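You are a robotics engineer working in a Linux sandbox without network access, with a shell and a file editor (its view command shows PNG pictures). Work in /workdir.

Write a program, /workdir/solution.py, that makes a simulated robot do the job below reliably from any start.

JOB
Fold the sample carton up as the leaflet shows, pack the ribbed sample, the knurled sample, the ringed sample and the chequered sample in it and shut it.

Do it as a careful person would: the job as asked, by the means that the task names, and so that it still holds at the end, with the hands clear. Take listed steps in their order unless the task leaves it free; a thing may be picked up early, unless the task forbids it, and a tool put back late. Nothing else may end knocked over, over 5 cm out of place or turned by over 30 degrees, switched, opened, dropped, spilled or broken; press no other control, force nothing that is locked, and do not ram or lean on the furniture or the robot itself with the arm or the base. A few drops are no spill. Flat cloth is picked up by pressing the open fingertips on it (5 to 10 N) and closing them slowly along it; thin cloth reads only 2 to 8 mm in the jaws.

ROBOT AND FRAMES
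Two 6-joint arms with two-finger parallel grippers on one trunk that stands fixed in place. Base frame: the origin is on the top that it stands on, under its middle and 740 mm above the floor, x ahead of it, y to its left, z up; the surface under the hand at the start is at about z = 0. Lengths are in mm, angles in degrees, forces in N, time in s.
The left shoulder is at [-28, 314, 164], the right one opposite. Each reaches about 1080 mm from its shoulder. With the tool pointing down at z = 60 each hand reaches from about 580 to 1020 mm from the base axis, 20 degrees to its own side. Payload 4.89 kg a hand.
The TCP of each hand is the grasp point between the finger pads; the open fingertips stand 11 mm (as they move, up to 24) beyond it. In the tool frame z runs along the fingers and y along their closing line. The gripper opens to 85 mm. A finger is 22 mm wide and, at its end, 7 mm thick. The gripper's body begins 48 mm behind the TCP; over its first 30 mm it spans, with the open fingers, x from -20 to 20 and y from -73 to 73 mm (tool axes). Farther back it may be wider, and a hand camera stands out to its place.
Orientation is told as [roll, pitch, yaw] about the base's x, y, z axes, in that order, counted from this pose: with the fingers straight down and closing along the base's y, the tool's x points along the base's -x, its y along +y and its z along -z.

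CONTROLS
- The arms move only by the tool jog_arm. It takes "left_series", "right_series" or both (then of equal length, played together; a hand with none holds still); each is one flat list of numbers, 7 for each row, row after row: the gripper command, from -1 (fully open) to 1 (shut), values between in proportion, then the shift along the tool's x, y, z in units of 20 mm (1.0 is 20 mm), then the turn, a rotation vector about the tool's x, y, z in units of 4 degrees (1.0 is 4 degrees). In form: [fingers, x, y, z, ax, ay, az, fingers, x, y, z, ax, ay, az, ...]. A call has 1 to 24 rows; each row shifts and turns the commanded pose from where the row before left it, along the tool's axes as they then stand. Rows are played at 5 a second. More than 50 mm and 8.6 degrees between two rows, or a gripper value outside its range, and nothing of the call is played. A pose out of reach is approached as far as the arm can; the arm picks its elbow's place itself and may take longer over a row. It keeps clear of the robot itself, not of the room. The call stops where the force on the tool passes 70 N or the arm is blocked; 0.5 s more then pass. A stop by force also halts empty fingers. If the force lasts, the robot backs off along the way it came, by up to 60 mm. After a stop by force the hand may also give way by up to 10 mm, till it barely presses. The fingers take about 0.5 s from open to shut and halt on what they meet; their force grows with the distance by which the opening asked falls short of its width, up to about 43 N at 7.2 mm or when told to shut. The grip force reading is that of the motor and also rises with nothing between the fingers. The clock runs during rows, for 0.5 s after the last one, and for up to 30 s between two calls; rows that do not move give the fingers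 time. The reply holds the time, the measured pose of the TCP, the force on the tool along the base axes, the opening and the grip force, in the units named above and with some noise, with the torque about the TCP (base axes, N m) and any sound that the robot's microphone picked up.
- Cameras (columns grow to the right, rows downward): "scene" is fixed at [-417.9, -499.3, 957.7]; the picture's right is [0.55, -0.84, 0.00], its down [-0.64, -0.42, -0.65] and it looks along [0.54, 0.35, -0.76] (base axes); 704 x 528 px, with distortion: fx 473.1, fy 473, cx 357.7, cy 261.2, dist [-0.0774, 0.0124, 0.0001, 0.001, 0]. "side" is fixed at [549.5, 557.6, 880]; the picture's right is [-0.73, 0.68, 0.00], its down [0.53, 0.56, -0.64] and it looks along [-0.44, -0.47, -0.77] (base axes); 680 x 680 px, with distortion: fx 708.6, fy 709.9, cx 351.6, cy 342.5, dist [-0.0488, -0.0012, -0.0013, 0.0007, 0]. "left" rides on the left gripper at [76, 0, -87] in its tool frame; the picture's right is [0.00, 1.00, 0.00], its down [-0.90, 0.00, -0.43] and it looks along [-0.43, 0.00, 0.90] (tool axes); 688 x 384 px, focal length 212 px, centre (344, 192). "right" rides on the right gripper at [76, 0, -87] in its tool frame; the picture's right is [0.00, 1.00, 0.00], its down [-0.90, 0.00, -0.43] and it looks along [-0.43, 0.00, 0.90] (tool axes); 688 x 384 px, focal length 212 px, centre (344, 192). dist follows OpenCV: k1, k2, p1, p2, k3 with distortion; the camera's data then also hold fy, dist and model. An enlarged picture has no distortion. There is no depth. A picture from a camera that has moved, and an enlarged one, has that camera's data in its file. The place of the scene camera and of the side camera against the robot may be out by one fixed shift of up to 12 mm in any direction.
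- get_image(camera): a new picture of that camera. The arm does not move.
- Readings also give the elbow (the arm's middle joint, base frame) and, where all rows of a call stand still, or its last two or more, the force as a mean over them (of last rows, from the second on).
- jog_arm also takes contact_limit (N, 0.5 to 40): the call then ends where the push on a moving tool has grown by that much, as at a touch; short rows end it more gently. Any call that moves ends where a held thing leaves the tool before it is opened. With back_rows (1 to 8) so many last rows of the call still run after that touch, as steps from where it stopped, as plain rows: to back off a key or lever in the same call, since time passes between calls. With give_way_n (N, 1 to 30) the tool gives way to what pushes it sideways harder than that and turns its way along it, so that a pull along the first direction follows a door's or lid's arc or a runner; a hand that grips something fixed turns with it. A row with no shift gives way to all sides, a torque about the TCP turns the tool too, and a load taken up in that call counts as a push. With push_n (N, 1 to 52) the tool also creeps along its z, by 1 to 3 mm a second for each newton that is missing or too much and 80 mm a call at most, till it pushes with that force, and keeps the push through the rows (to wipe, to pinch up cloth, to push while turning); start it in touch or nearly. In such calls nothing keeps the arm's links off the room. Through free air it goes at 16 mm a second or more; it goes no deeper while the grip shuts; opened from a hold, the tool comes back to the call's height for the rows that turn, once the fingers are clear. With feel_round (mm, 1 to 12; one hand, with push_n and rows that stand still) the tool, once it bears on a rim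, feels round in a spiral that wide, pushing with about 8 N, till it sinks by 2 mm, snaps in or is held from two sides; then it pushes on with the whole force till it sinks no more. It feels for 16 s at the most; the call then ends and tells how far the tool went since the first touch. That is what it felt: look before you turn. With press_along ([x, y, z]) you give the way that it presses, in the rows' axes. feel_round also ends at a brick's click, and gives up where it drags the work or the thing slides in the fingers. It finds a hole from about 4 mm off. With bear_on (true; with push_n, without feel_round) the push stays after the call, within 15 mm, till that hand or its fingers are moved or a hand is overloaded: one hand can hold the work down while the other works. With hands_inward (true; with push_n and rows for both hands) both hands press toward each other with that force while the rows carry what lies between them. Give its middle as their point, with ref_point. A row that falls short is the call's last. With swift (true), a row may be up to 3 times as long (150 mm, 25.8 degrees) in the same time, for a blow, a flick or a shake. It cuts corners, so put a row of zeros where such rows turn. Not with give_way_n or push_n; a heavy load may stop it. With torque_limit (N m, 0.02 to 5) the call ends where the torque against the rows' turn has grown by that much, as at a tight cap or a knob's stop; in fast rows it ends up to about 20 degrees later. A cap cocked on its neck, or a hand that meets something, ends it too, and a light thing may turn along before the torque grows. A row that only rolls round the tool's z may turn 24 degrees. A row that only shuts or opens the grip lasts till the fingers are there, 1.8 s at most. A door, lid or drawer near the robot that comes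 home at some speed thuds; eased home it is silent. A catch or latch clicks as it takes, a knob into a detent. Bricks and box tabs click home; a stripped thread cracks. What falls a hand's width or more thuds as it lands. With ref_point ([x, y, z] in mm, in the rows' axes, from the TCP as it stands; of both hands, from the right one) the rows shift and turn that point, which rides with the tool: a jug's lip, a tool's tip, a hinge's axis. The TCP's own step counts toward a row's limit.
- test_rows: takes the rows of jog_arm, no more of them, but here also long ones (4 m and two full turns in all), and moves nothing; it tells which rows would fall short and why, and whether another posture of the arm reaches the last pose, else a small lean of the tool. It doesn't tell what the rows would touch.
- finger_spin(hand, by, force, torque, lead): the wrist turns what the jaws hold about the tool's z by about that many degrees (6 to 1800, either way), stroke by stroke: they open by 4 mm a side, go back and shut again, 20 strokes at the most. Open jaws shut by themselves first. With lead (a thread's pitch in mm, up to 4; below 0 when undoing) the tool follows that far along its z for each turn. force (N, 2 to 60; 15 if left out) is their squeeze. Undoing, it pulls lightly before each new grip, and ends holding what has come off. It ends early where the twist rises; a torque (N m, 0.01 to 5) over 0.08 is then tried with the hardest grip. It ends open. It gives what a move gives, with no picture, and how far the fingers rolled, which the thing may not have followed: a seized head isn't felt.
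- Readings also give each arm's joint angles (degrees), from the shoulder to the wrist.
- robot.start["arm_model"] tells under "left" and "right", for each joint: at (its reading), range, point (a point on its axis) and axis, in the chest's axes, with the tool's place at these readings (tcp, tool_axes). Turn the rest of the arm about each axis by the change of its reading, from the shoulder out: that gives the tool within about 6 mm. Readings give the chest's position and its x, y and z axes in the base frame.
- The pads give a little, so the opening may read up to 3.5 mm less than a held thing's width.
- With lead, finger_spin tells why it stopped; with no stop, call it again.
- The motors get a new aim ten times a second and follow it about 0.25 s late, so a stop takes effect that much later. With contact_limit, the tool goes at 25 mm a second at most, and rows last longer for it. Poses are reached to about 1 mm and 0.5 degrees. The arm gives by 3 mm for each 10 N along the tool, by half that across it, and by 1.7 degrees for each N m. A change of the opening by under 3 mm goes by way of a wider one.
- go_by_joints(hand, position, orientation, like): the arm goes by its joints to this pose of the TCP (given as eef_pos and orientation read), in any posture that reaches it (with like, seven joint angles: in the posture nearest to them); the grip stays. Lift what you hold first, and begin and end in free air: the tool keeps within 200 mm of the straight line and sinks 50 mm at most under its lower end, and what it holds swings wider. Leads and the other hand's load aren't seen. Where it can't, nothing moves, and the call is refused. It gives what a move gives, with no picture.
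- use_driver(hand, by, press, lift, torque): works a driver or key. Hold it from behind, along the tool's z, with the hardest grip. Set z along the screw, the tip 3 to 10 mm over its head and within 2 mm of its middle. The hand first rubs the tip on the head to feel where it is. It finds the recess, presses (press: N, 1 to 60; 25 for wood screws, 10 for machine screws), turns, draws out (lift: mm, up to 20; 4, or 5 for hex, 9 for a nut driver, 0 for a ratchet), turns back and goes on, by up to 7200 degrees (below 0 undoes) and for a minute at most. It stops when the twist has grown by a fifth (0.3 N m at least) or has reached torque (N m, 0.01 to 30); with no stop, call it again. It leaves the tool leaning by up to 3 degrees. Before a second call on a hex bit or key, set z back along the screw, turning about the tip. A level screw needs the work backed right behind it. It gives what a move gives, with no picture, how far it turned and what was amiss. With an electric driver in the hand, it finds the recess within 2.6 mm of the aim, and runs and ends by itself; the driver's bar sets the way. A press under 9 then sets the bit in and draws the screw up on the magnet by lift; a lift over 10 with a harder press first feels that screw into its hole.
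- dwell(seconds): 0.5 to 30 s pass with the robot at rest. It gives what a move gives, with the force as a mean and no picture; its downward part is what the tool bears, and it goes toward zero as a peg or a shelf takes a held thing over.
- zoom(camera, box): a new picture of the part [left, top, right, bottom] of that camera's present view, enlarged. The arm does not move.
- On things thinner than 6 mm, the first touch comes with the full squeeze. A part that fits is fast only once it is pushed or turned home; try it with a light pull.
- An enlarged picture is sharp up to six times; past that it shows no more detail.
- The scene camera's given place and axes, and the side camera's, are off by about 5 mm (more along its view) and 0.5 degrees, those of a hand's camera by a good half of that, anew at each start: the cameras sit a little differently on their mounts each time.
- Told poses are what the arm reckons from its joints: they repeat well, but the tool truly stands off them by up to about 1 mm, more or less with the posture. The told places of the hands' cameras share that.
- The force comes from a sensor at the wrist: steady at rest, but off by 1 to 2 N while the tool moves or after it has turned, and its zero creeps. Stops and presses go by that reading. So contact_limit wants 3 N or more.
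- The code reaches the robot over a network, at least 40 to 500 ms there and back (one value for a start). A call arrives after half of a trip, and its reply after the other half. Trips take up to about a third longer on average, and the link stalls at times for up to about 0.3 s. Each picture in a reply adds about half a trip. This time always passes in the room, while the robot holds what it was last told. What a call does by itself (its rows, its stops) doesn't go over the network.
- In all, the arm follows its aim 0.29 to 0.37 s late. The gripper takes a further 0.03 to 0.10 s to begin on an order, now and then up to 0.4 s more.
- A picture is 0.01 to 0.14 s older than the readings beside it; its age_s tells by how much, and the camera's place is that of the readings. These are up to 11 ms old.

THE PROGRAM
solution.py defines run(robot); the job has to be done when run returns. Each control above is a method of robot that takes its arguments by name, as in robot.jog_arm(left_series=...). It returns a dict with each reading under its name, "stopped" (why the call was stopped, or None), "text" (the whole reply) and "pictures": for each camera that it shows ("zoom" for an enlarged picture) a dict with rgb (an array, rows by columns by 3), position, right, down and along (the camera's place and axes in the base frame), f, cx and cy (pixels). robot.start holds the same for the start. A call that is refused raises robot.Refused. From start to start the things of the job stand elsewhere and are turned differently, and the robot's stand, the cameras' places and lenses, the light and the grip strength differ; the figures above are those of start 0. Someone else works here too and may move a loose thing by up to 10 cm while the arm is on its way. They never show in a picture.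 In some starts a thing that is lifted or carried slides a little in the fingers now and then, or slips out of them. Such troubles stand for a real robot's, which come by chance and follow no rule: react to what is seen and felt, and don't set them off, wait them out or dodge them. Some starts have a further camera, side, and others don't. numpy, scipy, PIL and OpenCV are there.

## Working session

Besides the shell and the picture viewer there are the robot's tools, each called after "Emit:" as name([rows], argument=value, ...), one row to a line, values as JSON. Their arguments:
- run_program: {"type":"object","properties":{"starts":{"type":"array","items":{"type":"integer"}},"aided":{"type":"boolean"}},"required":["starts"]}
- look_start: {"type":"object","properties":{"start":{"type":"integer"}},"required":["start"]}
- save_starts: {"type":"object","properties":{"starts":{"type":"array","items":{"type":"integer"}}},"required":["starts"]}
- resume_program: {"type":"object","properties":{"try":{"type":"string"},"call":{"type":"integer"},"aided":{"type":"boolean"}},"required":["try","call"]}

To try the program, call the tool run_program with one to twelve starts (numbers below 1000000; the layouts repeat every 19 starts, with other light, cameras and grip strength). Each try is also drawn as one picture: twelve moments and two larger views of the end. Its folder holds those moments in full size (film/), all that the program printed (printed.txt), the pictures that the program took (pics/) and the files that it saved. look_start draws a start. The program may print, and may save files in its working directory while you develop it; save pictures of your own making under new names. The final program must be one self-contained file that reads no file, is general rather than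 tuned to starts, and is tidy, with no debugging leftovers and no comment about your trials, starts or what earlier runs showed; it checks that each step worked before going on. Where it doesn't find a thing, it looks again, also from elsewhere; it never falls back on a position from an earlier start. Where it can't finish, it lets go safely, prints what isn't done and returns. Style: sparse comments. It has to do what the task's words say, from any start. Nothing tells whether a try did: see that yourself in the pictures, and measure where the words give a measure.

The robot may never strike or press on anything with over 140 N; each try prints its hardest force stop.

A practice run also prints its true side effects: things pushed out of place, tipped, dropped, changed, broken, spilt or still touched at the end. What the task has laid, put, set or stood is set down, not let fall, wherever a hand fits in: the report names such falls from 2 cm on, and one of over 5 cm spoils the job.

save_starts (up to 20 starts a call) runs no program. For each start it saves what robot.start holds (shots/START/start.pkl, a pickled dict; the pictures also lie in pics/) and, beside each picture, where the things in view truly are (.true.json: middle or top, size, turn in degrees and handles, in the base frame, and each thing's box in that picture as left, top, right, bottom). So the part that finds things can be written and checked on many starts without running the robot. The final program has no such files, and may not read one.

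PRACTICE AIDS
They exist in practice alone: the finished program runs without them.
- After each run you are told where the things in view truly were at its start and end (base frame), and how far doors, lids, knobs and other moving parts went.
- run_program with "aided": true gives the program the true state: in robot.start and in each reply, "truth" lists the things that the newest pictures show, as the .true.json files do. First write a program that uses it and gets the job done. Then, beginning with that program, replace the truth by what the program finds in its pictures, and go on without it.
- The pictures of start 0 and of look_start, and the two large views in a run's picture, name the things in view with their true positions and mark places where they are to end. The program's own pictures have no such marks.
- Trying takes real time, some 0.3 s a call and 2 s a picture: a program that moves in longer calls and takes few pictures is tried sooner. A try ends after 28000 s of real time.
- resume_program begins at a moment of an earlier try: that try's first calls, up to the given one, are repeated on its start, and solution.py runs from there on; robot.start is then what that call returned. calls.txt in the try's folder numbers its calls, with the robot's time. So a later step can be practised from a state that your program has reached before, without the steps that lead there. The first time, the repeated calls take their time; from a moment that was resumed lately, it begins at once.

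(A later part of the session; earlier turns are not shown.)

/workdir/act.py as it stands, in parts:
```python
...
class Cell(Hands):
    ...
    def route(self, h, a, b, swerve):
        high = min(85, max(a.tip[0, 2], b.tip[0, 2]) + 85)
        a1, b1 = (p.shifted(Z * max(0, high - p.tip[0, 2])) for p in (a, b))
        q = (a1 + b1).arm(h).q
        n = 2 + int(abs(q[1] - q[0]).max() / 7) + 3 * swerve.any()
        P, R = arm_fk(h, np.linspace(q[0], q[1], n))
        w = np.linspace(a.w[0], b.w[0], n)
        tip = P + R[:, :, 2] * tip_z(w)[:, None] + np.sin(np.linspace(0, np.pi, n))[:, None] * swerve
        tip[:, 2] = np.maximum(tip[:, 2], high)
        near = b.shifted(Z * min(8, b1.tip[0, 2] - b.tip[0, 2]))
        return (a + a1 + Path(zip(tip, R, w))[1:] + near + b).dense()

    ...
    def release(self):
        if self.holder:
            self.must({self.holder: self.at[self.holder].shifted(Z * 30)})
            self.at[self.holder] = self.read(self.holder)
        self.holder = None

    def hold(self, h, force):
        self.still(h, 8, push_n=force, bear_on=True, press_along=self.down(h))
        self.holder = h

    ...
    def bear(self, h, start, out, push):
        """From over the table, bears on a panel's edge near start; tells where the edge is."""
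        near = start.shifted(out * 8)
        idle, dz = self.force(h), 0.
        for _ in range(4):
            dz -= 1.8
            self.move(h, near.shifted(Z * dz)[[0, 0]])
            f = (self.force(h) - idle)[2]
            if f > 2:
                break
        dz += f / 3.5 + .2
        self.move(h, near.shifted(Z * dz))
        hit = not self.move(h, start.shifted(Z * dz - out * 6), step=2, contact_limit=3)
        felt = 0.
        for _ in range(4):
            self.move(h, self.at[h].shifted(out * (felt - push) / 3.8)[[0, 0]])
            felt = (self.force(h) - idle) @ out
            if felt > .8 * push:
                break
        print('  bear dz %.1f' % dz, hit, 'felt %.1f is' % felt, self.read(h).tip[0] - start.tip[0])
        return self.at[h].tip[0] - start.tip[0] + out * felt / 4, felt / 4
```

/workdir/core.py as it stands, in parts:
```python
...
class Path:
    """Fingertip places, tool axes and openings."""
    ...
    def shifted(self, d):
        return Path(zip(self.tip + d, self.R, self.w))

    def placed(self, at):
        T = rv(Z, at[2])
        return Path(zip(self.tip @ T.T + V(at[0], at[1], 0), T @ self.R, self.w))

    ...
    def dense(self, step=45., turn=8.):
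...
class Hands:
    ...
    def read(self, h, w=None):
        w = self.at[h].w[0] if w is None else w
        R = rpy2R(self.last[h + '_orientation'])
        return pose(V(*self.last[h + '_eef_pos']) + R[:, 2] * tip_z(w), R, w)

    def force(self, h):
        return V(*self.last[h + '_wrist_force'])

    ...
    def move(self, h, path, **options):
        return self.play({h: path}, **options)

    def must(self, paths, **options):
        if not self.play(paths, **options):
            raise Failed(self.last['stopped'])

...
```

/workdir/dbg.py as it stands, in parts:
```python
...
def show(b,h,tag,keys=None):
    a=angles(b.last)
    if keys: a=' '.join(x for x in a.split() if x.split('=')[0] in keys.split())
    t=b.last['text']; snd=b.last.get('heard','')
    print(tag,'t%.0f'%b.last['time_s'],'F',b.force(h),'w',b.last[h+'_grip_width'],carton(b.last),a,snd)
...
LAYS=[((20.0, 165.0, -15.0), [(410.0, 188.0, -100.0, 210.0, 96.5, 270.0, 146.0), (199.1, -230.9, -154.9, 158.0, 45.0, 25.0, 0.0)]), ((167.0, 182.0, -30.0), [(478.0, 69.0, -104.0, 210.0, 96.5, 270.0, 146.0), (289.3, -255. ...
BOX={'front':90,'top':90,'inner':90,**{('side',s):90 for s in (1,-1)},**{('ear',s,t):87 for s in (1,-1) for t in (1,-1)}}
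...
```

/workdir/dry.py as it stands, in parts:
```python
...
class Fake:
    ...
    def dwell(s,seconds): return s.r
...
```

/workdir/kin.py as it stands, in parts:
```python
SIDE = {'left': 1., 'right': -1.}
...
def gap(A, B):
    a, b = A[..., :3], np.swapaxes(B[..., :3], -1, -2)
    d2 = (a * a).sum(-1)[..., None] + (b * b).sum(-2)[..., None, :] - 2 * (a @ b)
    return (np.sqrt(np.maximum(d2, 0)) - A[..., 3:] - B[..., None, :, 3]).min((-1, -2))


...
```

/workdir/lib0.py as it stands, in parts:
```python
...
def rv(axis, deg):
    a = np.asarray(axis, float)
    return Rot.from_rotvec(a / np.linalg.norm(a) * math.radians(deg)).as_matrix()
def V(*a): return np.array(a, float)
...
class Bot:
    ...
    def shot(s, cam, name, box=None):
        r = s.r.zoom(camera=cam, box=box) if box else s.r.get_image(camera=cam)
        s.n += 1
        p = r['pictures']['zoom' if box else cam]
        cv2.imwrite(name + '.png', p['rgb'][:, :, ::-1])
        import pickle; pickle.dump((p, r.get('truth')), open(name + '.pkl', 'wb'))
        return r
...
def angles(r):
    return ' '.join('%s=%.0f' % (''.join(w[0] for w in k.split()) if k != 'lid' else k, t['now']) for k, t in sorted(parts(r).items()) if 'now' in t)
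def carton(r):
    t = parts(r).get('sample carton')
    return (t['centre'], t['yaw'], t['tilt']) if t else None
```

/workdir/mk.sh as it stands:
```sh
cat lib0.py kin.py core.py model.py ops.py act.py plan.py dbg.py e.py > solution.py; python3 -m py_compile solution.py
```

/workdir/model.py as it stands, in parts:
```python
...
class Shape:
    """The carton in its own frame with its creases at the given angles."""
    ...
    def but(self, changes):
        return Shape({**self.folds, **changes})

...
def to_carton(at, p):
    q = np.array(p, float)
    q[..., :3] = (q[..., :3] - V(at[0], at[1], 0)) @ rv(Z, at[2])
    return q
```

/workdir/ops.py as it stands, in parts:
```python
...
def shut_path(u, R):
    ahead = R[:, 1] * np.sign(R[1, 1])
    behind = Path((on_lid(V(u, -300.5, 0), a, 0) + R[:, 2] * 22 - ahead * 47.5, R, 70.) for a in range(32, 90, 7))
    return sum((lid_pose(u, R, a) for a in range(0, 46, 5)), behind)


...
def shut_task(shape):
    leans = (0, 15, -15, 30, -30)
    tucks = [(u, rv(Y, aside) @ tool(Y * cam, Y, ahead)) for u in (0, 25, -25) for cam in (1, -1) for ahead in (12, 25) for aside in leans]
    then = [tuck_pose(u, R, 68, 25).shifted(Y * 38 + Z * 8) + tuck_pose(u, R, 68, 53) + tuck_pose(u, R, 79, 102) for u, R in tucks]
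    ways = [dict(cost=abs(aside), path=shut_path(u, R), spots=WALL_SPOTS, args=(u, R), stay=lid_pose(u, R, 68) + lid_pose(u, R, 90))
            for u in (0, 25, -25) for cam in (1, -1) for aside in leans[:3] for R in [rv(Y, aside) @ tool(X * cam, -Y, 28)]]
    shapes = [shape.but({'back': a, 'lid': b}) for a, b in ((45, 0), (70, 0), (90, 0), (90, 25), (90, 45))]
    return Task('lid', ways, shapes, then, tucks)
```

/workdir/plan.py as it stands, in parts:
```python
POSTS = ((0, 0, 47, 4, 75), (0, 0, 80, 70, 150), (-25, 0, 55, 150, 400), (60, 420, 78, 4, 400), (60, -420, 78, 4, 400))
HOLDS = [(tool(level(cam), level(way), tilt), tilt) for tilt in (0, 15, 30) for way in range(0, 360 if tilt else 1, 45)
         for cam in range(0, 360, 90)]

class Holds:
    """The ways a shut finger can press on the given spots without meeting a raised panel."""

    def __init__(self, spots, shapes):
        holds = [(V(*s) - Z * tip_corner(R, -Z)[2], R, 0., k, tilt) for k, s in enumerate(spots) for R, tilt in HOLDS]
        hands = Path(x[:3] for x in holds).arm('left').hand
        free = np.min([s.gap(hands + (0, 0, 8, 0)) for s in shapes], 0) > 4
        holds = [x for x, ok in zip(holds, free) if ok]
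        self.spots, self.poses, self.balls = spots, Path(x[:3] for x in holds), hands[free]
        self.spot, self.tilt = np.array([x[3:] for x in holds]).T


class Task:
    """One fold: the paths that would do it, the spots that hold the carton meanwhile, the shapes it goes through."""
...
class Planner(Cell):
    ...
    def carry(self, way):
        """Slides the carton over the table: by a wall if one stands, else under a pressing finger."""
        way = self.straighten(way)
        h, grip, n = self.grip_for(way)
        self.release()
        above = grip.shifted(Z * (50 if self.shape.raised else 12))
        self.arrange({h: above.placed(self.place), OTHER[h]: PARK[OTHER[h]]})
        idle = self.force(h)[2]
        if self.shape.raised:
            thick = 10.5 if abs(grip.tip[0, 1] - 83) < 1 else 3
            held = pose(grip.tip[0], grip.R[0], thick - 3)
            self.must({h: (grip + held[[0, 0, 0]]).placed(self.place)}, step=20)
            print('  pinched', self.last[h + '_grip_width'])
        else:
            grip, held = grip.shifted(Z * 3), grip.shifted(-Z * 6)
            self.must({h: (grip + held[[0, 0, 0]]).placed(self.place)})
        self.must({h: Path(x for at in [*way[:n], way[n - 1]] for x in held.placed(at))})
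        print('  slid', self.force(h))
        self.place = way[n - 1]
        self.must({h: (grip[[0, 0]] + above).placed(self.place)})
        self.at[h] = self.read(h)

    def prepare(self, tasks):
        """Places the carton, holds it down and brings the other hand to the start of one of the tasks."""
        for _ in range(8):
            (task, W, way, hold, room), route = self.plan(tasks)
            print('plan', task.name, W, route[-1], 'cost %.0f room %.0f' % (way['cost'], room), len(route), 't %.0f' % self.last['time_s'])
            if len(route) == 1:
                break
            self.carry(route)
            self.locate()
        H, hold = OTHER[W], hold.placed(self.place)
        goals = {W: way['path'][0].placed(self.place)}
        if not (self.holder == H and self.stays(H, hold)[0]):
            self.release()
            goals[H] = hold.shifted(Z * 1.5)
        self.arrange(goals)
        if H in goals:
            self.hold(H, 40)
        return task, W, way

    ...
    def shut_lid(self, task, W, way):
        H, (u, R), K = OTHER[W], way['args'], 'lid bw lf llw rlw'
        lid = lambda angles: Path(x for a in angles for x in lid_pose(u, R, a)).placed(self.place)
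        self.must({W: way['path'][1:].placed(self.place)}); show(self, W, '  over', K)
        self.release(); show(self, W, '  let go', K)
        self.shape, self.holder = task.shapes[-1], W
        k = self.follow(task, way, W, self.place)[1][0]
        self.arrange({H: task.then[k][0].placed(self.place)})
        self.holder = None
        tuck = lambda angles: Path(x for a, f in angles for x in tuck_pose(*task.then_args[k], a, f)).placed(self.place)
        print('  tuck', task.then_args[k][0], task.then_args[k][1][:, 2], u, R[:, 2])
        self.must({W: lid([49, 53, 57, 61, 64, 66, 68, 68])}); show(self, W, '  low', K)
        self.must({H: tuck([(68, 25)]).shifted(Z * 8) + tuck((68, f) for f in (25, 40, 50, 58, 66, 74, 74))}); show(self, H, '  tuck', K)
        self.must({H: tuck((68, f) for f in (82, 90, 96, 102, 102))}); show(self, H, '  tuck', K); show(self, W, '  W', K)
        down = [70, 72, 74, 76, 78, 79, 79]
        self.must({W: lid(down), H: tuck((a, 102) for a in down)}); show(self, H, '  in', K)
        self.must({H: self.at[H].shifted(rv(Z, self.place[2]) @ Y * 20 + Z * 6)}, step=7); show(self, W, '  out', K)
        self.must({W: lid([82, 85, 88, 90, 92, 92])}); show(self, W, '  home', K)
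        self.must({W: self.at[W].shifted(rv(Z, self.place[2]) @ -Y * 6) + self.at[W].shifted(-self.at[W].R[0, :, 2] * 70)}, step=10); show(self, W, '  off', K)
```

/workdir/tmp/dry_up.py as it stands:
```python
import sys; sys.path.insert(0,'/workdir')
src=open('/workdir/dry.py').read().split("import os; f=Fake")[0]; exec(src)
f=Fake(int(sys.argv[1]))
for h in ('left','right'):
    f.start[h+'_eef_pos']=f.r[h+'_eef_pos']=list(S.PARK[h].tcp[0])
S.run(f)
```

View /workdir/tmp/v.png

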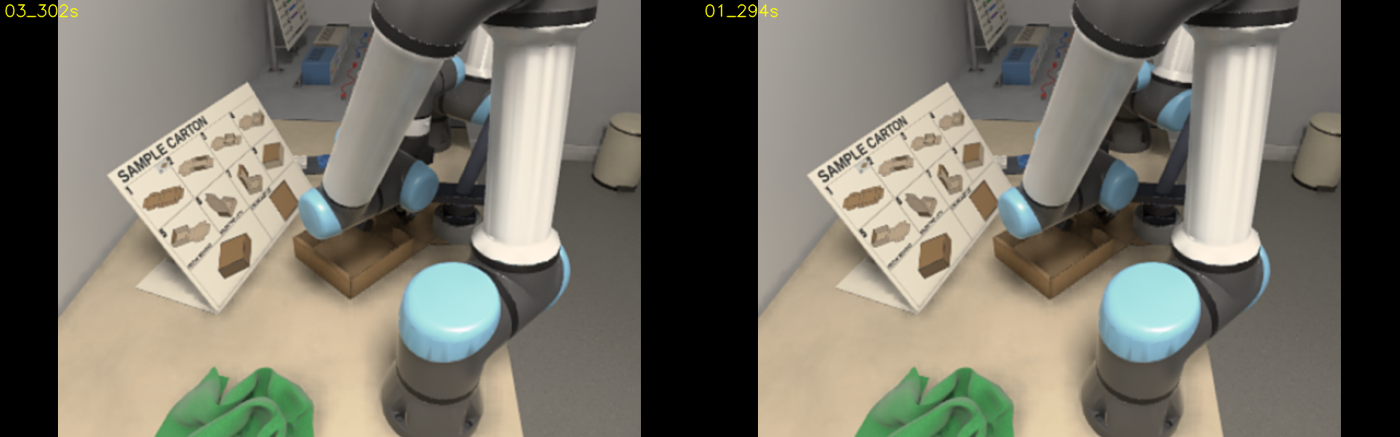

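```bash
cd /workdir && cp e.py tmp/e_lid.py; cat > e.py <<'EOF'
def run(robot):
    b=Planner(robot); b.place=V(212,112,-40); T=rv(Z,-40); W='right'
    b.at[W]=b.read(W,0.)
    def sh():
        print(b.last['stopped'], [(to_carton(b.place,b.read(h).tip[0]),T.T@b.force(h), b.last[h+'_orientation']) for h in SIDE], carton(b.last))
    sh(); shot(robot,'right','r0'); shot(robot,'left','l0')
    for i in range(4):
        b.move(W,b.at[W].shifted(-T@X*(4.4 if i==0 else 3))[[0,0]]); sh()
    shot(robot,'right','r1'); shot(robot,'left','l1')
EOF
sh mk.sh
```

```text
(no output)
```

Emit:
resume_program(try="041_start1", call=130, aided=true)

```text
start 1: the program ran to its end; ended at 299 s after 8 calls; force stops 1, the hardest at 70 N; side effects: parcel lid is still touched; parcel left dust is still touched; picture: runs/042_start1/film.png
truly, at the start (base frame, mm): sample carton middle [167.0, 182.0, 2.0], turned 150.0 degrees; ribbed sample middle [179.0, -278.0, 16.0], turned -75.0 degrees; sample carton inside top [166.0, 180.0, 3.0], turned 150.0 degrees; knurled sample middle [254.0, -263.0, 16.0], turned -80.0 degrees; ringed sample middle [328.0, -247.0, 16.0], turned -76.0 degrees; chequered sample middle [402.0, -231.0, 16.0], turned -80.0 degrees; sample carton leaflet middle [478.0, 69.0, 133.0], turned -104.0 degrees; sample carton left front ear middle [316.0, 227.0, 2.0], turned to -0.0 degrees (shut 90.0, open 0.0); sample carton left side middle [260.0, 129.0, 2.0], turned to -0.0 degrees (shut 90.0, open 0.0)
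truly, at the end (base frame, mm): sample carton middle [211.0, 115.0, 2.0], turned 138.0 degrees; ribbed sample middle [179.0, -278.0, 16.0], turned -75.0 degrees; sample carton inside top [210.0, 114.0, 3.0], turned 138.0 degrees; knurled sample middle [254.0, -263.0, 16.0], turned -80.0 degrees; ringed sample middle [328.0, -247.0, 16.0], turned -76.0 degrees; chequered sample middle [402.0, -231.0, 16.0], turned -80.0 degrees; sample carton left lid wing middle [132.0, -115.0, 2.0], turned to 0.0 degrees (shut 90.0, open 0.0); sample carton back wall middle [135.0, 32.0, 2.0], turned to -0.0 degrees (shut 90.0, open 0.0); sample carton left back ear middle [192.0, 15.0, 27.0], turned to 83.0 degrees (shut 90.0, open 0.0); sample carton lid middle [63.0, -47.0, 2.0], turned to 0.0 degrees (shut 90.0, open 0.0); sample carton right back ear middle [113.0, 87.0, 27.0], turned to 83.3 degrees (shut 90.0, open 0.0); sample carton right lid wing middle [-11.0, 16.0, 2.0], turned to 0.4 degrees (shut 90.0, open 0.0); sample carton lid flap middle [-6.0, -122.0, 2.0], turned to 0.0 degrees (shut 90.0, open 0.0); sample carton left side middle [271.0, 60.0, 27.0], turned to 89.3 degrees (shut 90.0, open 0.0); sample carton right side middle [150.0, 170.0, 27.0], turned to 89.3 degrees (shut 90.0, open 0.0); sample board middle [289.0, -255.0, 4.0], turned -78.0 degrees
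truly, parts that move: sample carton left front ear turns from 90 (shut) to 0 (open) degrees: -0 at the start, -0 to -0 on the way, -0 at the end; sample carton left side turns from 90 (shut) to 0 (open) degrees: -0 at the start, -0 to 89.3 on the way, 89.3 at the end; sample carton wall top turns from 90 (shut) to 0 (open) degrees: 90.2 at the start, 90.2 to 90.2 on the way, 90.2 at the end; sample carton inner wall turns from 90 (shut) to 0 (open) degrees: 89 at the start, 89 to 89.1 on the way, 89.1 at the end; sample carton front wall turns from 90 (shut) to 0 (open) degrees: 89.4 at the start, 89.4 to 89.4 on the way, 89.4 at the end; sample carton right front ear turns from 90 (shut) to 0 (open) degrees: 89.6 at the start, 89.6 to 89.6 on the way, 89.6 at the end; sample carton left back ear turns from 90 (shut) to 0 (open) degrees: 83 at the start, 83 to 83 on the way, 83 at the end; sample carton right side turns from 90 (shut) to 0 (open) degrees: 89.3 at the start, 89.3 to 89.3 on the way, 89.3 at the end
stopped in row 6 (right hand): the force on the tool changed by as much as was asked; the commanded pose now lies on the row's line, as far along as the tool got [(array([   0.6, -160.1,    8.5]), array([-2.6,  0.2,  0.2]), [0.0, -30.8, -129.9]), (array([ 131.6, -232.7,    0. ]), array([-0.1,  0.2,  0.1]), [0.2, -0.1, 139.9])] ([212.0, 112.0, 2.0], 140.0, 0)
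None [(array([   0.6, -160.1,    8.5]), array([-2. ,  0.2,  0.2]), [0.0, -30.7, -129.9]), (array([ 128.1, -232. ,    0. ]), array([0.9, 0.3, 0.2]), [0.2, 0.0, 139.9])] ([212.0, 113.0, 2.0], 139.0, 0)
None [(array([   0.6, -160.1,    8.5]), array([-1.8,  0.2,  0.1]), [0.0, -30.7, -129.9]), (array([ 124.2, -232. ,    0.1]), array([1. , 0.2, 0.1]), [0.2, 0.0, 139.9])] ([212.0, 113.0, 2.0], 139.0, 0)
None [(array([   0.6, -160.1,    8.5]), array([-1.9,  0.5,  0.4]), [0.0, -30.7, -129.9]), (array([ 121.5, -232.2,   -0.1]), array([ 0.6, -0.1, -0.3]), [0.2, 0.0, 139.9])] ([211.0, 114.0, 2.0], 138.0, 0)
None [(array([   0.6, -160.1,    8.5]), array([-2.2,  0.4,  0.3]), [0.0, -30.7, -129.9]), (array([ 118.7, -232.2,   -0.2]), array([ 1.2, -0.2, -0.1]), [0.2, 0.0, 139.9])] ([211.0, 115.0, 2.0], 138.0, 0)
```

```bash
cd /workdir
python3 - <<'EOF'
s=open('act.py').read()
s=s.replace("self.move(h, near.shifted(Z * dz)[[0, 0]])\n","self.must({h: near.shifted(Z * dz)[[0, 0]]}, step=1.1)\n")
s=s.replace('''        near = b.shifted(Z * min(8, b1.tip[0, 2] - b.tip[0, 2]))
        return (a + a1 + Path(zip(tip, R, w))[1:] + near + b).dense()''','''        near = Path(x for z in (12, 4, 1.5, 0) for x in b.shifted(Z * min(z, b1.tip[0, 2] - b.tip[0, 2])))
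        return (a + a1 + Path(zip(tip, R, w))[1:] + near).dense()''')
open('act.py','w').write(s)
s=open('plan.py').read()
s=s.replace("self.must({h: (grip + held[[0, 0, 0]]).placed(self.place)})\n        self.must({h: Path","self.must({h: grip.placed(self.place)})\n            self.must({h: held[[0, 0]].placed(self.place)}, step=1.2)\n        self.must({h: Path")
s=s.replace("goals[H] = hold.shifted(Z * 1.5)","goals[H] = hold.shifted(Z * 2.5)")
open('plan.py','w').write(s)
EOF
cp tmp/e_lid.py e.py; sh mk.sh;  export OMP_NUM_THREADS=1 OPENBLAS_NUM_THREADS=1; python3 tmp/dry_up.py 1 2>&1 | grep  "plan\|ROOM\|rror\|line" | cut -c1-200
```

```text
plan ('wing', 1) right [212. 112. -40.] cost 0 room 28 1 t 0
plan flap right [212. 112. -40.] cost 0 room 17 1 t 35
plan ('wing', -1) right [212. 112. -10.] cost 0 room 18 5 t 67
plan ('wing', -1) right [212. 112. -10.] cost 0 room 18 1 t 85
plan back right [212. 112. -10.] cost 0 room 33 1 t 122
plan lid right [212. 112.   5.] cost 15 room 29 3 t 142
plan lid right [212. 112.   5.] cost 15 room 29 1 t 157
```

Emit:
resume_program(try="036_start1", call=123, aided=true)

```text
start 1: the program ran to its end; ended at 493 s after 72 calls; force stops 0; side effects: parcel lid is still touched; picture: runs/043_start1/film.png
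truly, at the start (base frame, mm): sample carton middle [167.0, 182.0, 2.0], turned 150.0 degrees; ribbed sample middle [179.0, -278.0, 16.0], turned -75.0 degrees; sample carton inside top [166.0, 180.0, 3.0], turned 150.0 degrees; knurled sample middle [254.0, -263.0, 16.0], turned -80.0 degrees; ringed sample middle [328.0, -247.0, 16.0], turned -76.0 degrees; chequered sample middle [402.0, -231.0, 16.0], turned -80.0 degrees; sample carton leaflet middle [478.0, 69.0, 133.0], turned -104.0 degrees; sample carton left front ear middle [316.0, 227.0, 2.0], turned to -0.0 degrees (shut 90.0, open 0.0); sample carton left side middle [260.0, 129.0, 2.0], turned to -0.0 degrees (shut 90.0, open 0.0)
truly, at the end (base frame, mm): sample carton middle [183.0, 238.0, 2.0], turned -165.0 degrees; ribbed sample middle [179.0, -278.0, 16.0], turned -75.0 degrees; sample carton inside top [183.0, 236.0, 3.0], turned -165.0 degrees; knurled sample middle [254.0, -263.0, 16.0], turned -80.0 degrees; ringed sample middle [328.0, -247.0, 16.0], turned -76.0 degrees; sample carton lid middle [223.0, 87.0, 113.0], turned to 15.0 degrees (shut 90.0, open 0.0); sample carton left side middle [262.0, 259.0, 27.0], turned to 89.4 degrees (shut 90.0, open 0.0); sample carton left back ear middle [256.0, 169.0, 27.0], turned to 86.6 degrees (shut 90.0, open 0.0); sample carton lid flap middle [230.0, 60.0, 206.0], turned to 47.8 degrees (shut 90.0, open 0.0); sample carton back wall middle [210.0, 138.0, 21.0], turned to 49.0 degrees (shut 90.0, open 0.0); sample carton left lid wing middle [293.0, 123.0, 125.0], turned to 90.9 degrees (shut 90.0, open 0.0); sample carton wall top middle [161.0, 318.0, 53.0], turned to 91.0 degrees (shut 90.0, open 0.0); sample carton right lid wing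 middle [146.0, 83.0, 125.0], turned to 92.4 degrees (shut 90.0, open 0.0); sample carton right back ear middle [154.0, 142.0, 27.0], turned to 87.3 degrees (shut 90.0, open 0.0); sample carton inner wall middle [162.0, 315.0, 27.0], turned to 88.2 degrees (shut 90.0, open 0.0); sample carton front wall middle [161.0, 321.0, 27.0], turned to 89.4 degrees (shut 90.0, open 0.0)
truly, parts that move: sample carton left front ear turns from 90 (shut) to 0 (open) degrees: -0 at the start, -0 to -0 on the way, -0 at the end; sample carton left side turns from 90 (shut) to 0 (open) degrees: -0 at the start, -0 to 89.9 on the way, 89.4 at the end; sample carton wall top turns from 90 (shut) to 0 (open) degrees: 90.2 at the start, 89.9 to 91.8 on the way, 91 at the end; sample carton inner wall turns from 90 (shut) to 0 (open) degrees: 89 at the start, 87.8 to 89.3 on the way, 88.2 at the end; sample carton front wall turns from 90 (shut) to 0 (open) degrees: 89.4 at the start, 89.4 to 90.5 on the way, 89.4 at the end; sample carton right front ear turns from 90 (shut) to 0 (open) degrees: 89.6 at the start, 89.6 to 90.8 on the way, 90 at the end; sample carton left back ear turns from 90 (shut) to 0 (open) degrees: 83 at the start, 82.9 to 90.1 on the way, 86.6 at the end; sample carton right side turns from 90 (shut) to 0 (open) degrees: 89.3 at the start, 89.2 to 90.4 on the way, 90.3 at the end
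  over t338 F [-1.7 -3.  -0.4] w 0.0 ([213.0, 111.0, 2.0], 140.0, 0) lf=104 
  done t340 F [-0.1 -0.4 -0.5] w 0.0 ([213.0, 111.0, 2.0], 140.0, 0) lf=55 
  located [213. 111. -40.] off [1. 0. 0.]
plan ('wing', -1) right [213. 111. -10.] cost 0 room 19 5 t 340
  pinched 2.8
  slid [ 0.8  1.4 -0.3]
  located [214. 110. -10.] off [ 1. -1.  0.]
plan ('wing', -1) right [214. 110. -10.] cost 0 room 20 1 t 358
  bear dz 0.3 True felt 15.6 is [ 2.1 -1.7 -0.4]
  pried t382 F [ 0.4 -0.4  0.6] w 0.0 ([215.0, 109.0, 2.0], 171.0, 0) rlw=18 
  over t396 F [-1.   0.5  3.6] w 0.0 ([215.0, 109.0, 2.0], 171.0, 0) rlw=155 
  done t398 F [ 0.  -0.1 -0.3] w 0.0 ([215.0, 109.0, 2.0], 171.0, 0) rlw=93 
  located [215. 109.  -9.] off [ 1. -1.  1.]
plan back right [215. 109.  -9.] cost 0 room 36 1 t 398
  pinch t410 F [ 0.5 -1.1  3.2] w 3.2 ([215.0, 110.0, 2.0], 171.0, 0) bw=-0 llw=90 lid=-0 rlw=93 
  up t414 F [ 7.9 -7.9  6.1] w 3.2 ([215.0, 110.0, 1.0], 170.0, 0) llw=92 lid=1 rlw=92 
  free t426 F [ 0.1 -1.5  2.4] w 30.0 ([215.0, 110.0, 2.0], 170.0, 0) llw=91 lid=-0 
  located [215. 110. -10.] off [ 0.  1. -1.]
plan lid right [215. 110.   5.] cost 15 room 29 3 t 426
  pinched 2.8
  slid [ 0.6  2.6 -0.7]
  located [215. 109.   5.] off [ 0. -1.  0.]
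plan lid right [215. 109.   5.] cost 15 room 29 1 t 443
  over t454 F [ 0.4 -1.2  6.6] w 72.0 ([215.0, 109.0, 1.0], -175.0, 0) bw=90 llw=91 lid=37 rlw=92 
  let go t455 F [-0.6  0.1  1.3] w 70.8 ([190.0, 212.0, 2.0], -167.0, 0) bw=58 llw=91 lid=17 rlw=92 
  tuck 25 [-0.3 -0.2 -0.9] 25 [-0.2  0.5 -0.9]
  low t460 F [-0.6  0.4  1.8] w 70.8 ([184.0, 231.0, 2.0], -166.0, 0) bw=55 llw=91 lid=16 lf=48 rlw=92 
  tuck t462 F [ 0.5  3.6 -0.5] w 0.0 ([184.0, 232.0, 2.0], -166.0, 0) bw=55 llw=91 lid=16 lf=48 rlw=92 
  tuck t464 F [-0.1  3.  -0.3] w 0.0 ([184.0, 232.0, 2.0], -166.0, 0) bw=55 llw=91 lid=16 lf=48 rlw=92 
  W t464 F [-0.5  0.6  1.5] w 70.8 ([184.0, 232.0, 2.0], -166.0, 0) bw=55 llw=91 lid=16 lf=48 rlw=92 
  in t466 F [ 0.3  3.3 -0.5] w 0.0 ([183.0, 236.0, 2.0], -166.0, 0) bw=53 llw=91 lid=16 rlw=92 
  out t467 F [-0.2  0.8  1.7] w 70.8 ([183.0, 236.0, 2.0], -166.0, 0) bw=53 llw=91 lid=16 rlw=92 
  home t469 F [-0.7  0.7  1.8] w 70.8 ([183.0, 237.0, 2.0], -165.0, 0) bw=51 llw=91 lid=16 rlw=92 
  off t471 F [-0.3  0.9  0.7] w 70.8 ([183.0, 238.0, 2.0], -165.0, 0) bw=49 llw=91 lid=15 lf=48 rlw=92 
bw=49 fw=89 iw=88 lbe=87 llw=91 ls=89 lid=15 lf=48 rbe=87 rlw=92 wt=91
bw=49 fw=89 iw=88 lbe=87 llw=91 ls=89 lid=15 lf=48 rbe=87 rlw=92 wt=91
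```

View /workdir/runs/043_start1/film.png

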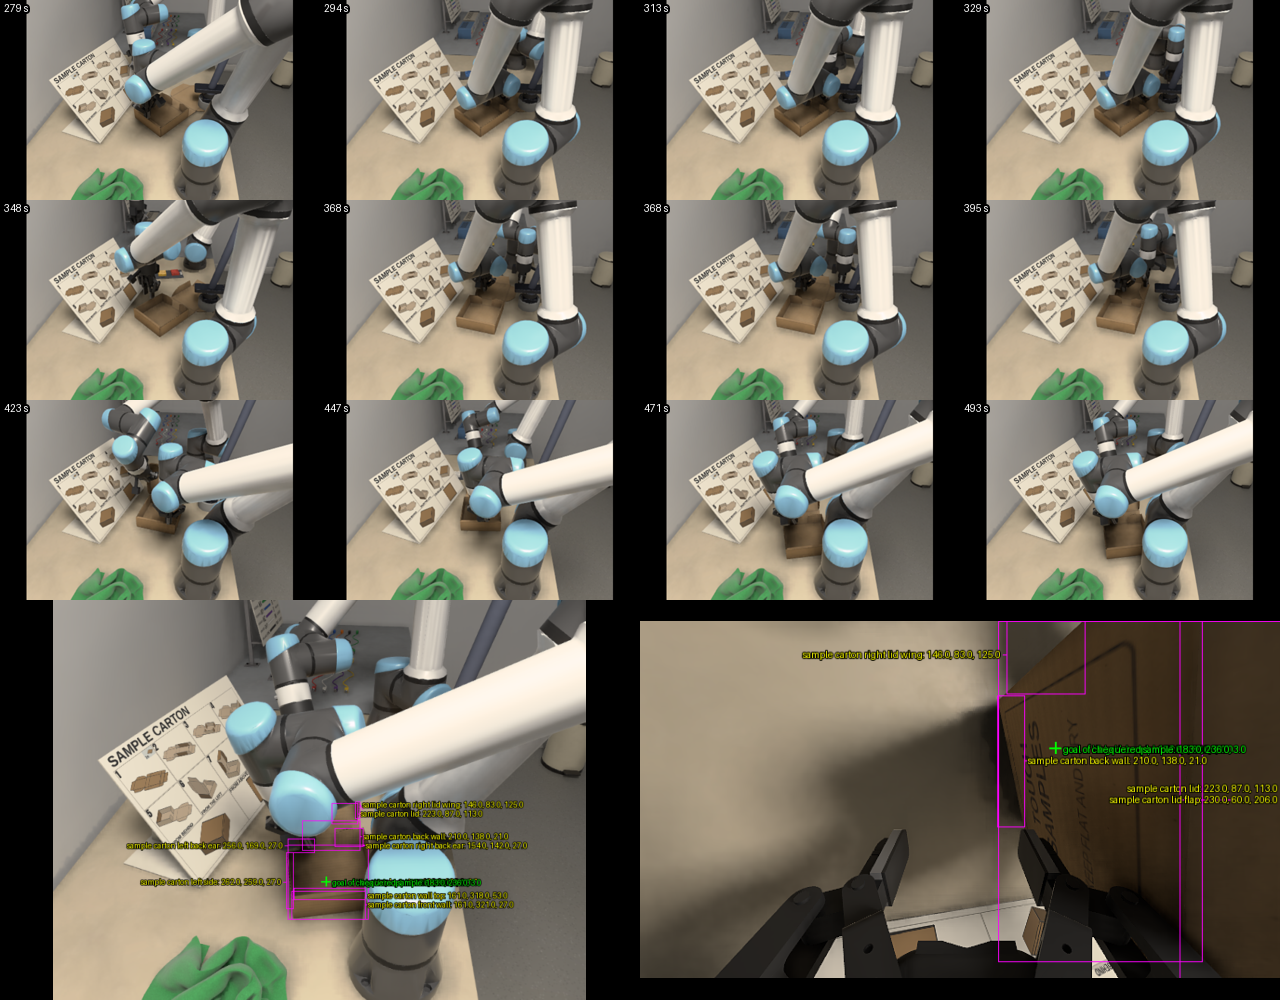

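```bash
cd /workdir && sed -n '165,196p' runs/043_start1/calls.txt | tr '\n' ';'
```

```text
165 395.5 s dwell;166 397.6 s jog_arm;167 399.1 s jog_arm;168 405.3 s jog_arm;169 407.6 s jog_arm;170 409.5 s jog_arm;171 414.4 s jog_arm;172 423.0 s dwell;173 426.0 s jog_arm;174 428.6 s jog_arm;175 434.8 s jog_arm;176 437.3 s jog_arm;177 439.2 s jog_arm;178 441.5 s jog_arm;179 443.0 s jog_arm;180 447.5 s jog_arm;181 449.8 s jog_arm;182 454.1 s jog_arm;183 455.0 s jog_arm;184 457.5 s jog_arm;185 459.8 s jog_arm;186 462.1 s jog_arm;187 463.8 s jog_arm;188 465.9 s jog_arm;189 467.2 s jog_arm;190 469.1 s jog_arm;191 471.4 s jog_arm;192 482.0 s dwell;193 482.1 s get_image;194 492.8 s dwell;195 492.8 s get_image;
```

```bash
cd /workdir
python3 - <<'EOF'
s=open('ops.py').read()
s=s.replace("for a in range(0, 46, 5)), behind)","for a in range(0, 57, 4)), behind)")
s=s.replace('''    shapes = [shape.but({'back': a, 'lid': b}) for a, b in ((45, 0), (70, 0), (90, 0), (90, 25), (90, 45))]
    return Task('lid', ways, shapes, then, tucks)''','''    shapes = [shape.but({'back': a, 'lid': b, 'flap': 38}) for a, b in ((45, 0), (70, 0), (90, 0), (90, 25), (90, 35), (90, 43), (90, 50), (90, 57))]
    return Task('lid', ways, shapes, then, tucks)''')
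open('ops.py','w').write(s)
s=open('plan.py').read()
s=s.replace("for tilt in (0, 15, 30) for way in range(0, 360 if tilt else 1, 45)","for tilt in (0, 15, 30, 42) for way in range(0, 360 if tilt else 1, 45)")
s=s.replace("for k, s in enumerate(spots) for R, tilt in HOLDS]","for k, s in enumerate(spots) for R, tilt in HOLDS\n                 if tilt < 40 or s[2] > 3]")
s=s.replace("        free = np.min([s.gap(hands + (0, 0, 8, 0)) for s in shapes], 0) > 4","        free = np.min([s.gap(hands[:, FAR]) - 6 for s in shapes] + [s.gap(hands + (0, 0, 8, 0)) for s in shapes], 0) > 4")
s=s.replace("class Holds:","FAR = [i for i in range(18) if i not in (0, 5)]\n\n\nclass Holds:")
s=s.replace("self.must({W: lid([49, 53, 57, 61, 64, 66, 68, 68])})","self.must({W: lid([58, 60, 62, 64, 66, 68, 68])})")
s=s.replace("self.must({W: way['path'][1:].placed(self.place)}); show(self, W, '  over', K)","""print('  hold', to_carton(self.place, self.at[H].tip[0]), rv(Z, -self.place[2]) @ self.at[H].R[0, :, 2], rv(Z, -self.place[2]) @ self.at[H].R[0, :, 0])
        for i, j in ((1, 10), (10, 17), (17, 20), (20, 22), (22, 30)):
            self.must({W: way['path'][i:j].placed(self.place)}); show(self, W, '  over', K)""")
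s=s.replace("self.hold(H, 40)","self.hold(H, 40 if hold.tip[0, 2] < 30 else 20)")
open('plan.py','w').write(s)
s=open('act.py').read()
s=s.replace("self.must({self.holder: self.at[self.holder].shifted(Z * 30)})","at = self.at[self.holder]\n            self.must({self.holder: at.shifted(Z * 12 - at.R[0, :, 2] * 20)}, step=12)")
open('act.py','w').write(s)
EOF
cat > e.py <<'EOF'
def run(robot):
    b=Planner(robot); b.blocks=LAYS[1][1]; b.place=V(215,109,5); b.shape=Shape({**BOX,('wing',1):93,('wing',-1):93,'flap':53,'back':55})
    b.shut_lid(*b.prepare([shut_task(b.shape)]))
    for i in range(2):
        b.last=robot.dwell(seconds=10); r=shot(robot,'right','r'); print(angles(r))
EOF
sh mk.sh;  export OMP_NUM_THREADS=1 OPENBLAS_NUM_THREADS=1; python3 tmp/dry_up.py 1 2>&1 | grep  "plan\|ROOM\|rror\|line\|hold\|tuck [-20]" | cut -c1-200
```

```text
plan lid right [215. 109.   5.] cost 15 room 29 1 t 0
  hold [55.  84.  65.3] [-0.5 -0.5 -0.7] [-0.1  0.9 -0.5]
  tuck 25 [-0.3 -0.2 -0.9] 25 [-0.2  0.5 -0.9]
```

Emit:
resume_program(try="043_start1", call=179, aided=true)

```text
start 1: the program ran to its end; ended at 497 s after 20 calls; force stops 0; side effects: none; picture: runs/044_start1/film.png
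truly, at the start (base frame, mm): sample carton middle [167.0, 182.0, 2.0], turned 150.0 degrees; ribbed sample middle [179.0, -278.0, 16.0], turned -75.0 degrees; sample carton inside top [166.0, 180.0, 3.0], turned 150.0 degrees; knurled sample middle [254.0, -263.0, 16.0], turned -80.0 degrees; ringed sample middle [328.0, -247.0, 16.0], turned -76.0 degrees; chequered sample middle [402.0, -231.0, 16.0], turned -80.0 degrees; sample carton leaflet middle [478.0, 69.0, 133.0], turned -104.0 degrees; sample carton left front ear middle [316.0, 227.0, 2.0], turned to -0.0 degrees (shut 90.0, open 0.0); sample carton left side middle [260.0, 129.0, 2.0], turned to -0.0 degrees (shut 90.0, open 0.0)
truly, at the end (base frame, mm): sample carton middle [214.0, 110.0, 2.0], turned -176.0 degrees; ribbed sample middle [179.0, -278.0, 16.0], turned -75.0 degrees; sample carton inside top [215.0, 108.0, 3.0], turned -176.0 degrees; knurled sample middle [254.0, -263.0, 16.0], turned -80.0 degrees; ringed sample middle [328.0, -247.0, 16.0], turned -76.0 degrees; sample carton wall top middle [208.0, 193.0, 53.0], turned to 91.1 degrees (shut 90.0, open 0.0); sample carton front wall middle [208.0, 196.0, 27.0], turned to 89.4 degrees (shut 90.0, open 0.0); sample carton lid flap middle [209.0, 185.0, 31.0], turned to 87.2 degrees (shut 90.0, open 0.0); sample carton inner wall middle [209.0, 189.0, 27.0], turned to 88.1 degrees (shut 90.0, open 0.0); sample carton left back ear middle [274.0, 30.0, 27.0], turned to 89.4 degrees (shut 90.0, open 0.0); sample carton back wall middle [221.0, 22.0, 27.0], turned to 87.5 degrees (shut 90.0, open 0.0); sample carton right front ear middle [156.0, 189.0, 27.0], turned to 89.6 degrees (shut 90.0, open 0.0); sample carton lid middle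 [215.0, 103.0, 52.0], turned to 92.5 degrees (shut 90.0, open 0.0); sample carton right back ear middle [168.0, 23.0, 27.0], turned to 89.5 degrees (shut 90.0, open 0.0); sample carton left lid wing middle [291.0, 112.0, 33.0], turned to 90.9 degrees (shut 90.0, open 0.0); sample carton left side middle [296.0, 116.0, 27.0], turned to 89.5 degrees (shut 90.0, open 0.0)
truly, parts that move: sample carton left front ear turns from 90 (shut) to 0 (open) degrees: -0 at the start, -0 to -0 on the way, -0 at the end; sample carton left side turns from 90 (shut) to 0 (open) degrees: -0 at the start, -0 to 89.9 on the way, 89.5 at the end; sample carton wall top turns from 90 (shut) to 0 (open) degrees: 90.2 at the start, 89.9 to 91.8 on the way, 91.1 at the end; sample carton inner wall turns from 90 (shut) to 0 (open) degrees: 89 at the start, 87.8 to 89.3 on the way, 88.1 at the end; sample carton front wall turns from 90 (shut) to 0 (open) degrees: 89.4 at the start, 89.4 to 90.5 on the way, 89.4 at the end; sample carton right front ear turns from 90 (shut) to 0 (open) degrees: 89.6 at the start, 89.6 to 90.8 on the way, 89.6 at the end; sample carton left back ear turns from 90 (shut) to 0 (open) degrees: 83 at the start, 82.9 to 90.1 on the way, 89.4 at the end; sample carton right side turns from 90 (shut) to 0 (open) degrees: 89.3 at the start, 89.2 to 90.4 on the way, 90.3 at the end
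plan lid right [215. 109.   5.] cost 15 room 29 1 t 443
  hold [55.4 85.2 54.4] [-0.5 -0.5 -0.7] [-0.1  0.9 -0.5]
  over t452 F [0.2 0.2 0.9] w 70.8 ([215.0, 109.0, 2.0], -175.0, 0) bw=85 llw=91 lid=6 lf=55 rlw=92 
  over t455 F [-0.7 -0.2  3. ] w 70.8 ([215.0, 109.0, 2.0], -175.0, 0) bw=90 llw=91 lid=26 rlw=92 
  over t456 F [-0.8 -1.   2.5] w 70.8 ([215.0, 109.0, 2.0], -175.0, 0) bw=90 llw=91 lid=38 rlw=92 
  over t457 F [-0.3 -1.1  2.3] w 70.8 ([215.0, 109.0, 2.0], -175.0, 0) bw=90 llw=91 lid=47 lf=55 rlw=92 
  over t458 F [-0.4 -0.9  2.3] w 70.8 ([215.0, 109.0, 2.0], -175.0, 0) bw=90 llw=91 lid=54 lf=55 rlw=92 
  let go t459 F [-0.1  0.4  2.6] w 70.8 ([215.0, 109.0, 2.0], -175.0, 0) bw=90 llw=91 lid=54 lf=55 rlw=92 
  tuck 25 [-0.3 -0.2 -0.9] 25 [-0.2  0.5 -0.9]
  low t464 F [0.2 0.  2.8] w 70.8 ([214.0, 112.0, 2.0], -175.0, 0) bw=90 llw=91 lid=66 lf=55 rlw=92 
  tuck t467 F [0.4 4.7 0.8] w 0.0 ([214.0, 108.0, 2.0], -175.0, 0) bw=90 llw=91 lid=68 lf=67 rlw=92 
  tuck t468 F [-0.1  6.8  0.8] w 0.0 ([214.0, 108.0, 2.0], -175.0, 0) bw=90 llw=91 lid=68 lf=94 rlw=92 
  W t468 F [ 0.1 -2.4  1.9] w 71.3 ([214.0, 108.0, 2.0], -175.0, 0) bw=90 llw=91 lid=68 lf=94 rlw=92 
  in t470 F [0.1 6.7 0.3] w 0.0 ([214.0, 110.0, 2.0], -175.0, 0) bw=90 llw=91 lid=78 lf=102 
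  out t472 F [0.  0.1 2.8] w 70.8 ([214.0, 113.0, 2.0], -175.0, 0) bw=87 llw=91 lid=80 lf=93 
  home t474 F [-0.6  1.5  3.3] w 70.8 ([214.0, 114.0, 2.0], -175.0, 0) bw=88 llw=91 lid=92 lf=87 
  off t476 F [-0.2  0.6  1.1] w 70.8 ([214.0, 110.0, 2.0], -176.0, 0) bw=88 llw=91 lid=92 lf=87 
bw=88 fw=89 iw=88 lbe=89 llw=91 ls=90 lid=92 rbe=90 rfe=90 rlw=92 wt=91
bw=88 fw=89 iw=88 lbe=89 llw=91 ls=90 lid=92 rbe=90 rfe=90 rlw=92 wt=91
```

View /workdir/runs/044_start1/film.png

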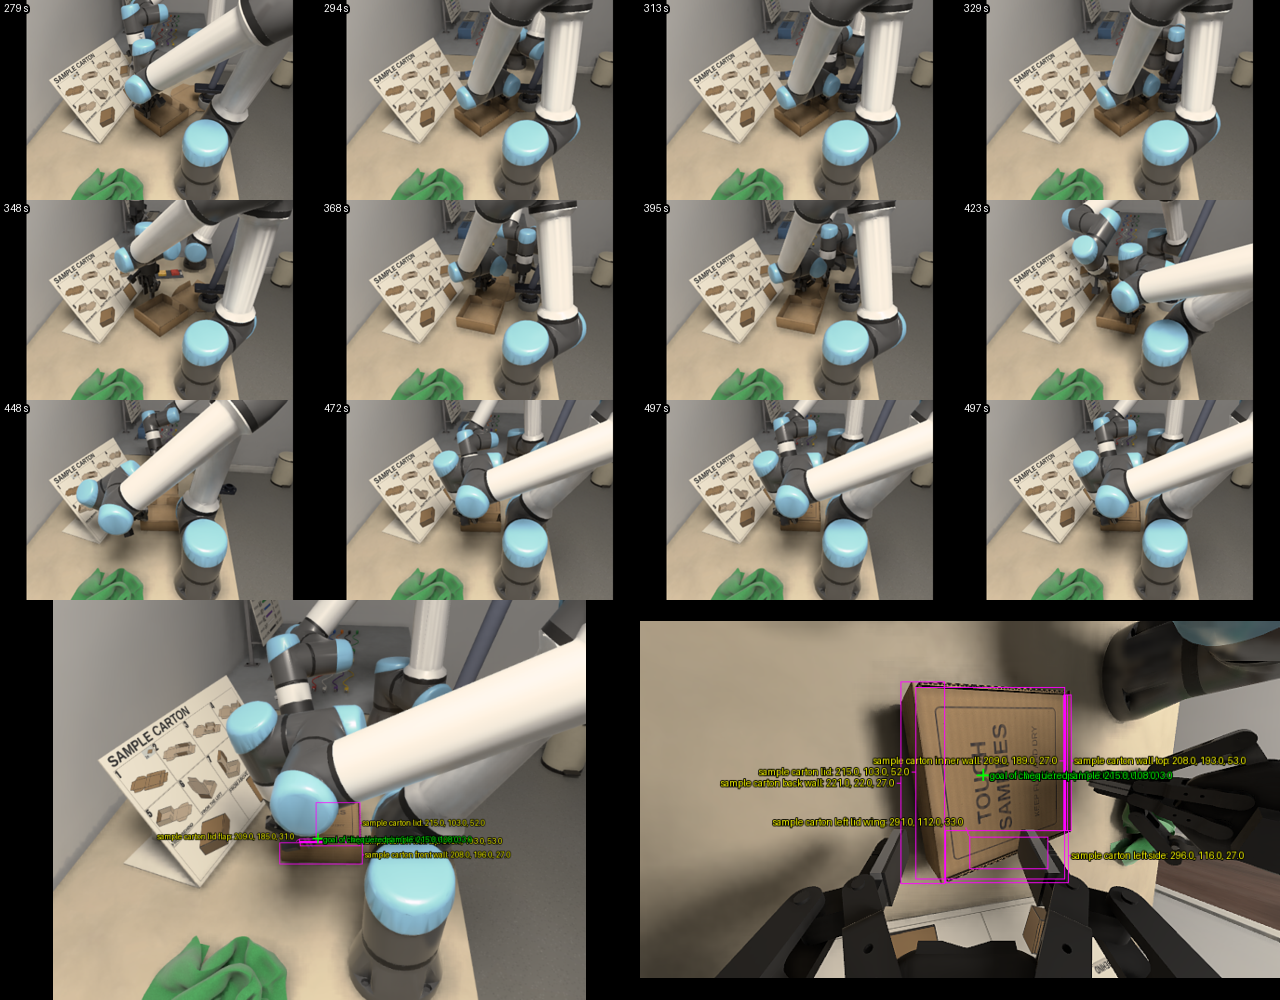

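```bash
cd /workdir
mkdir -p bak; cp *.py bak/
```

```text
(no output)
```

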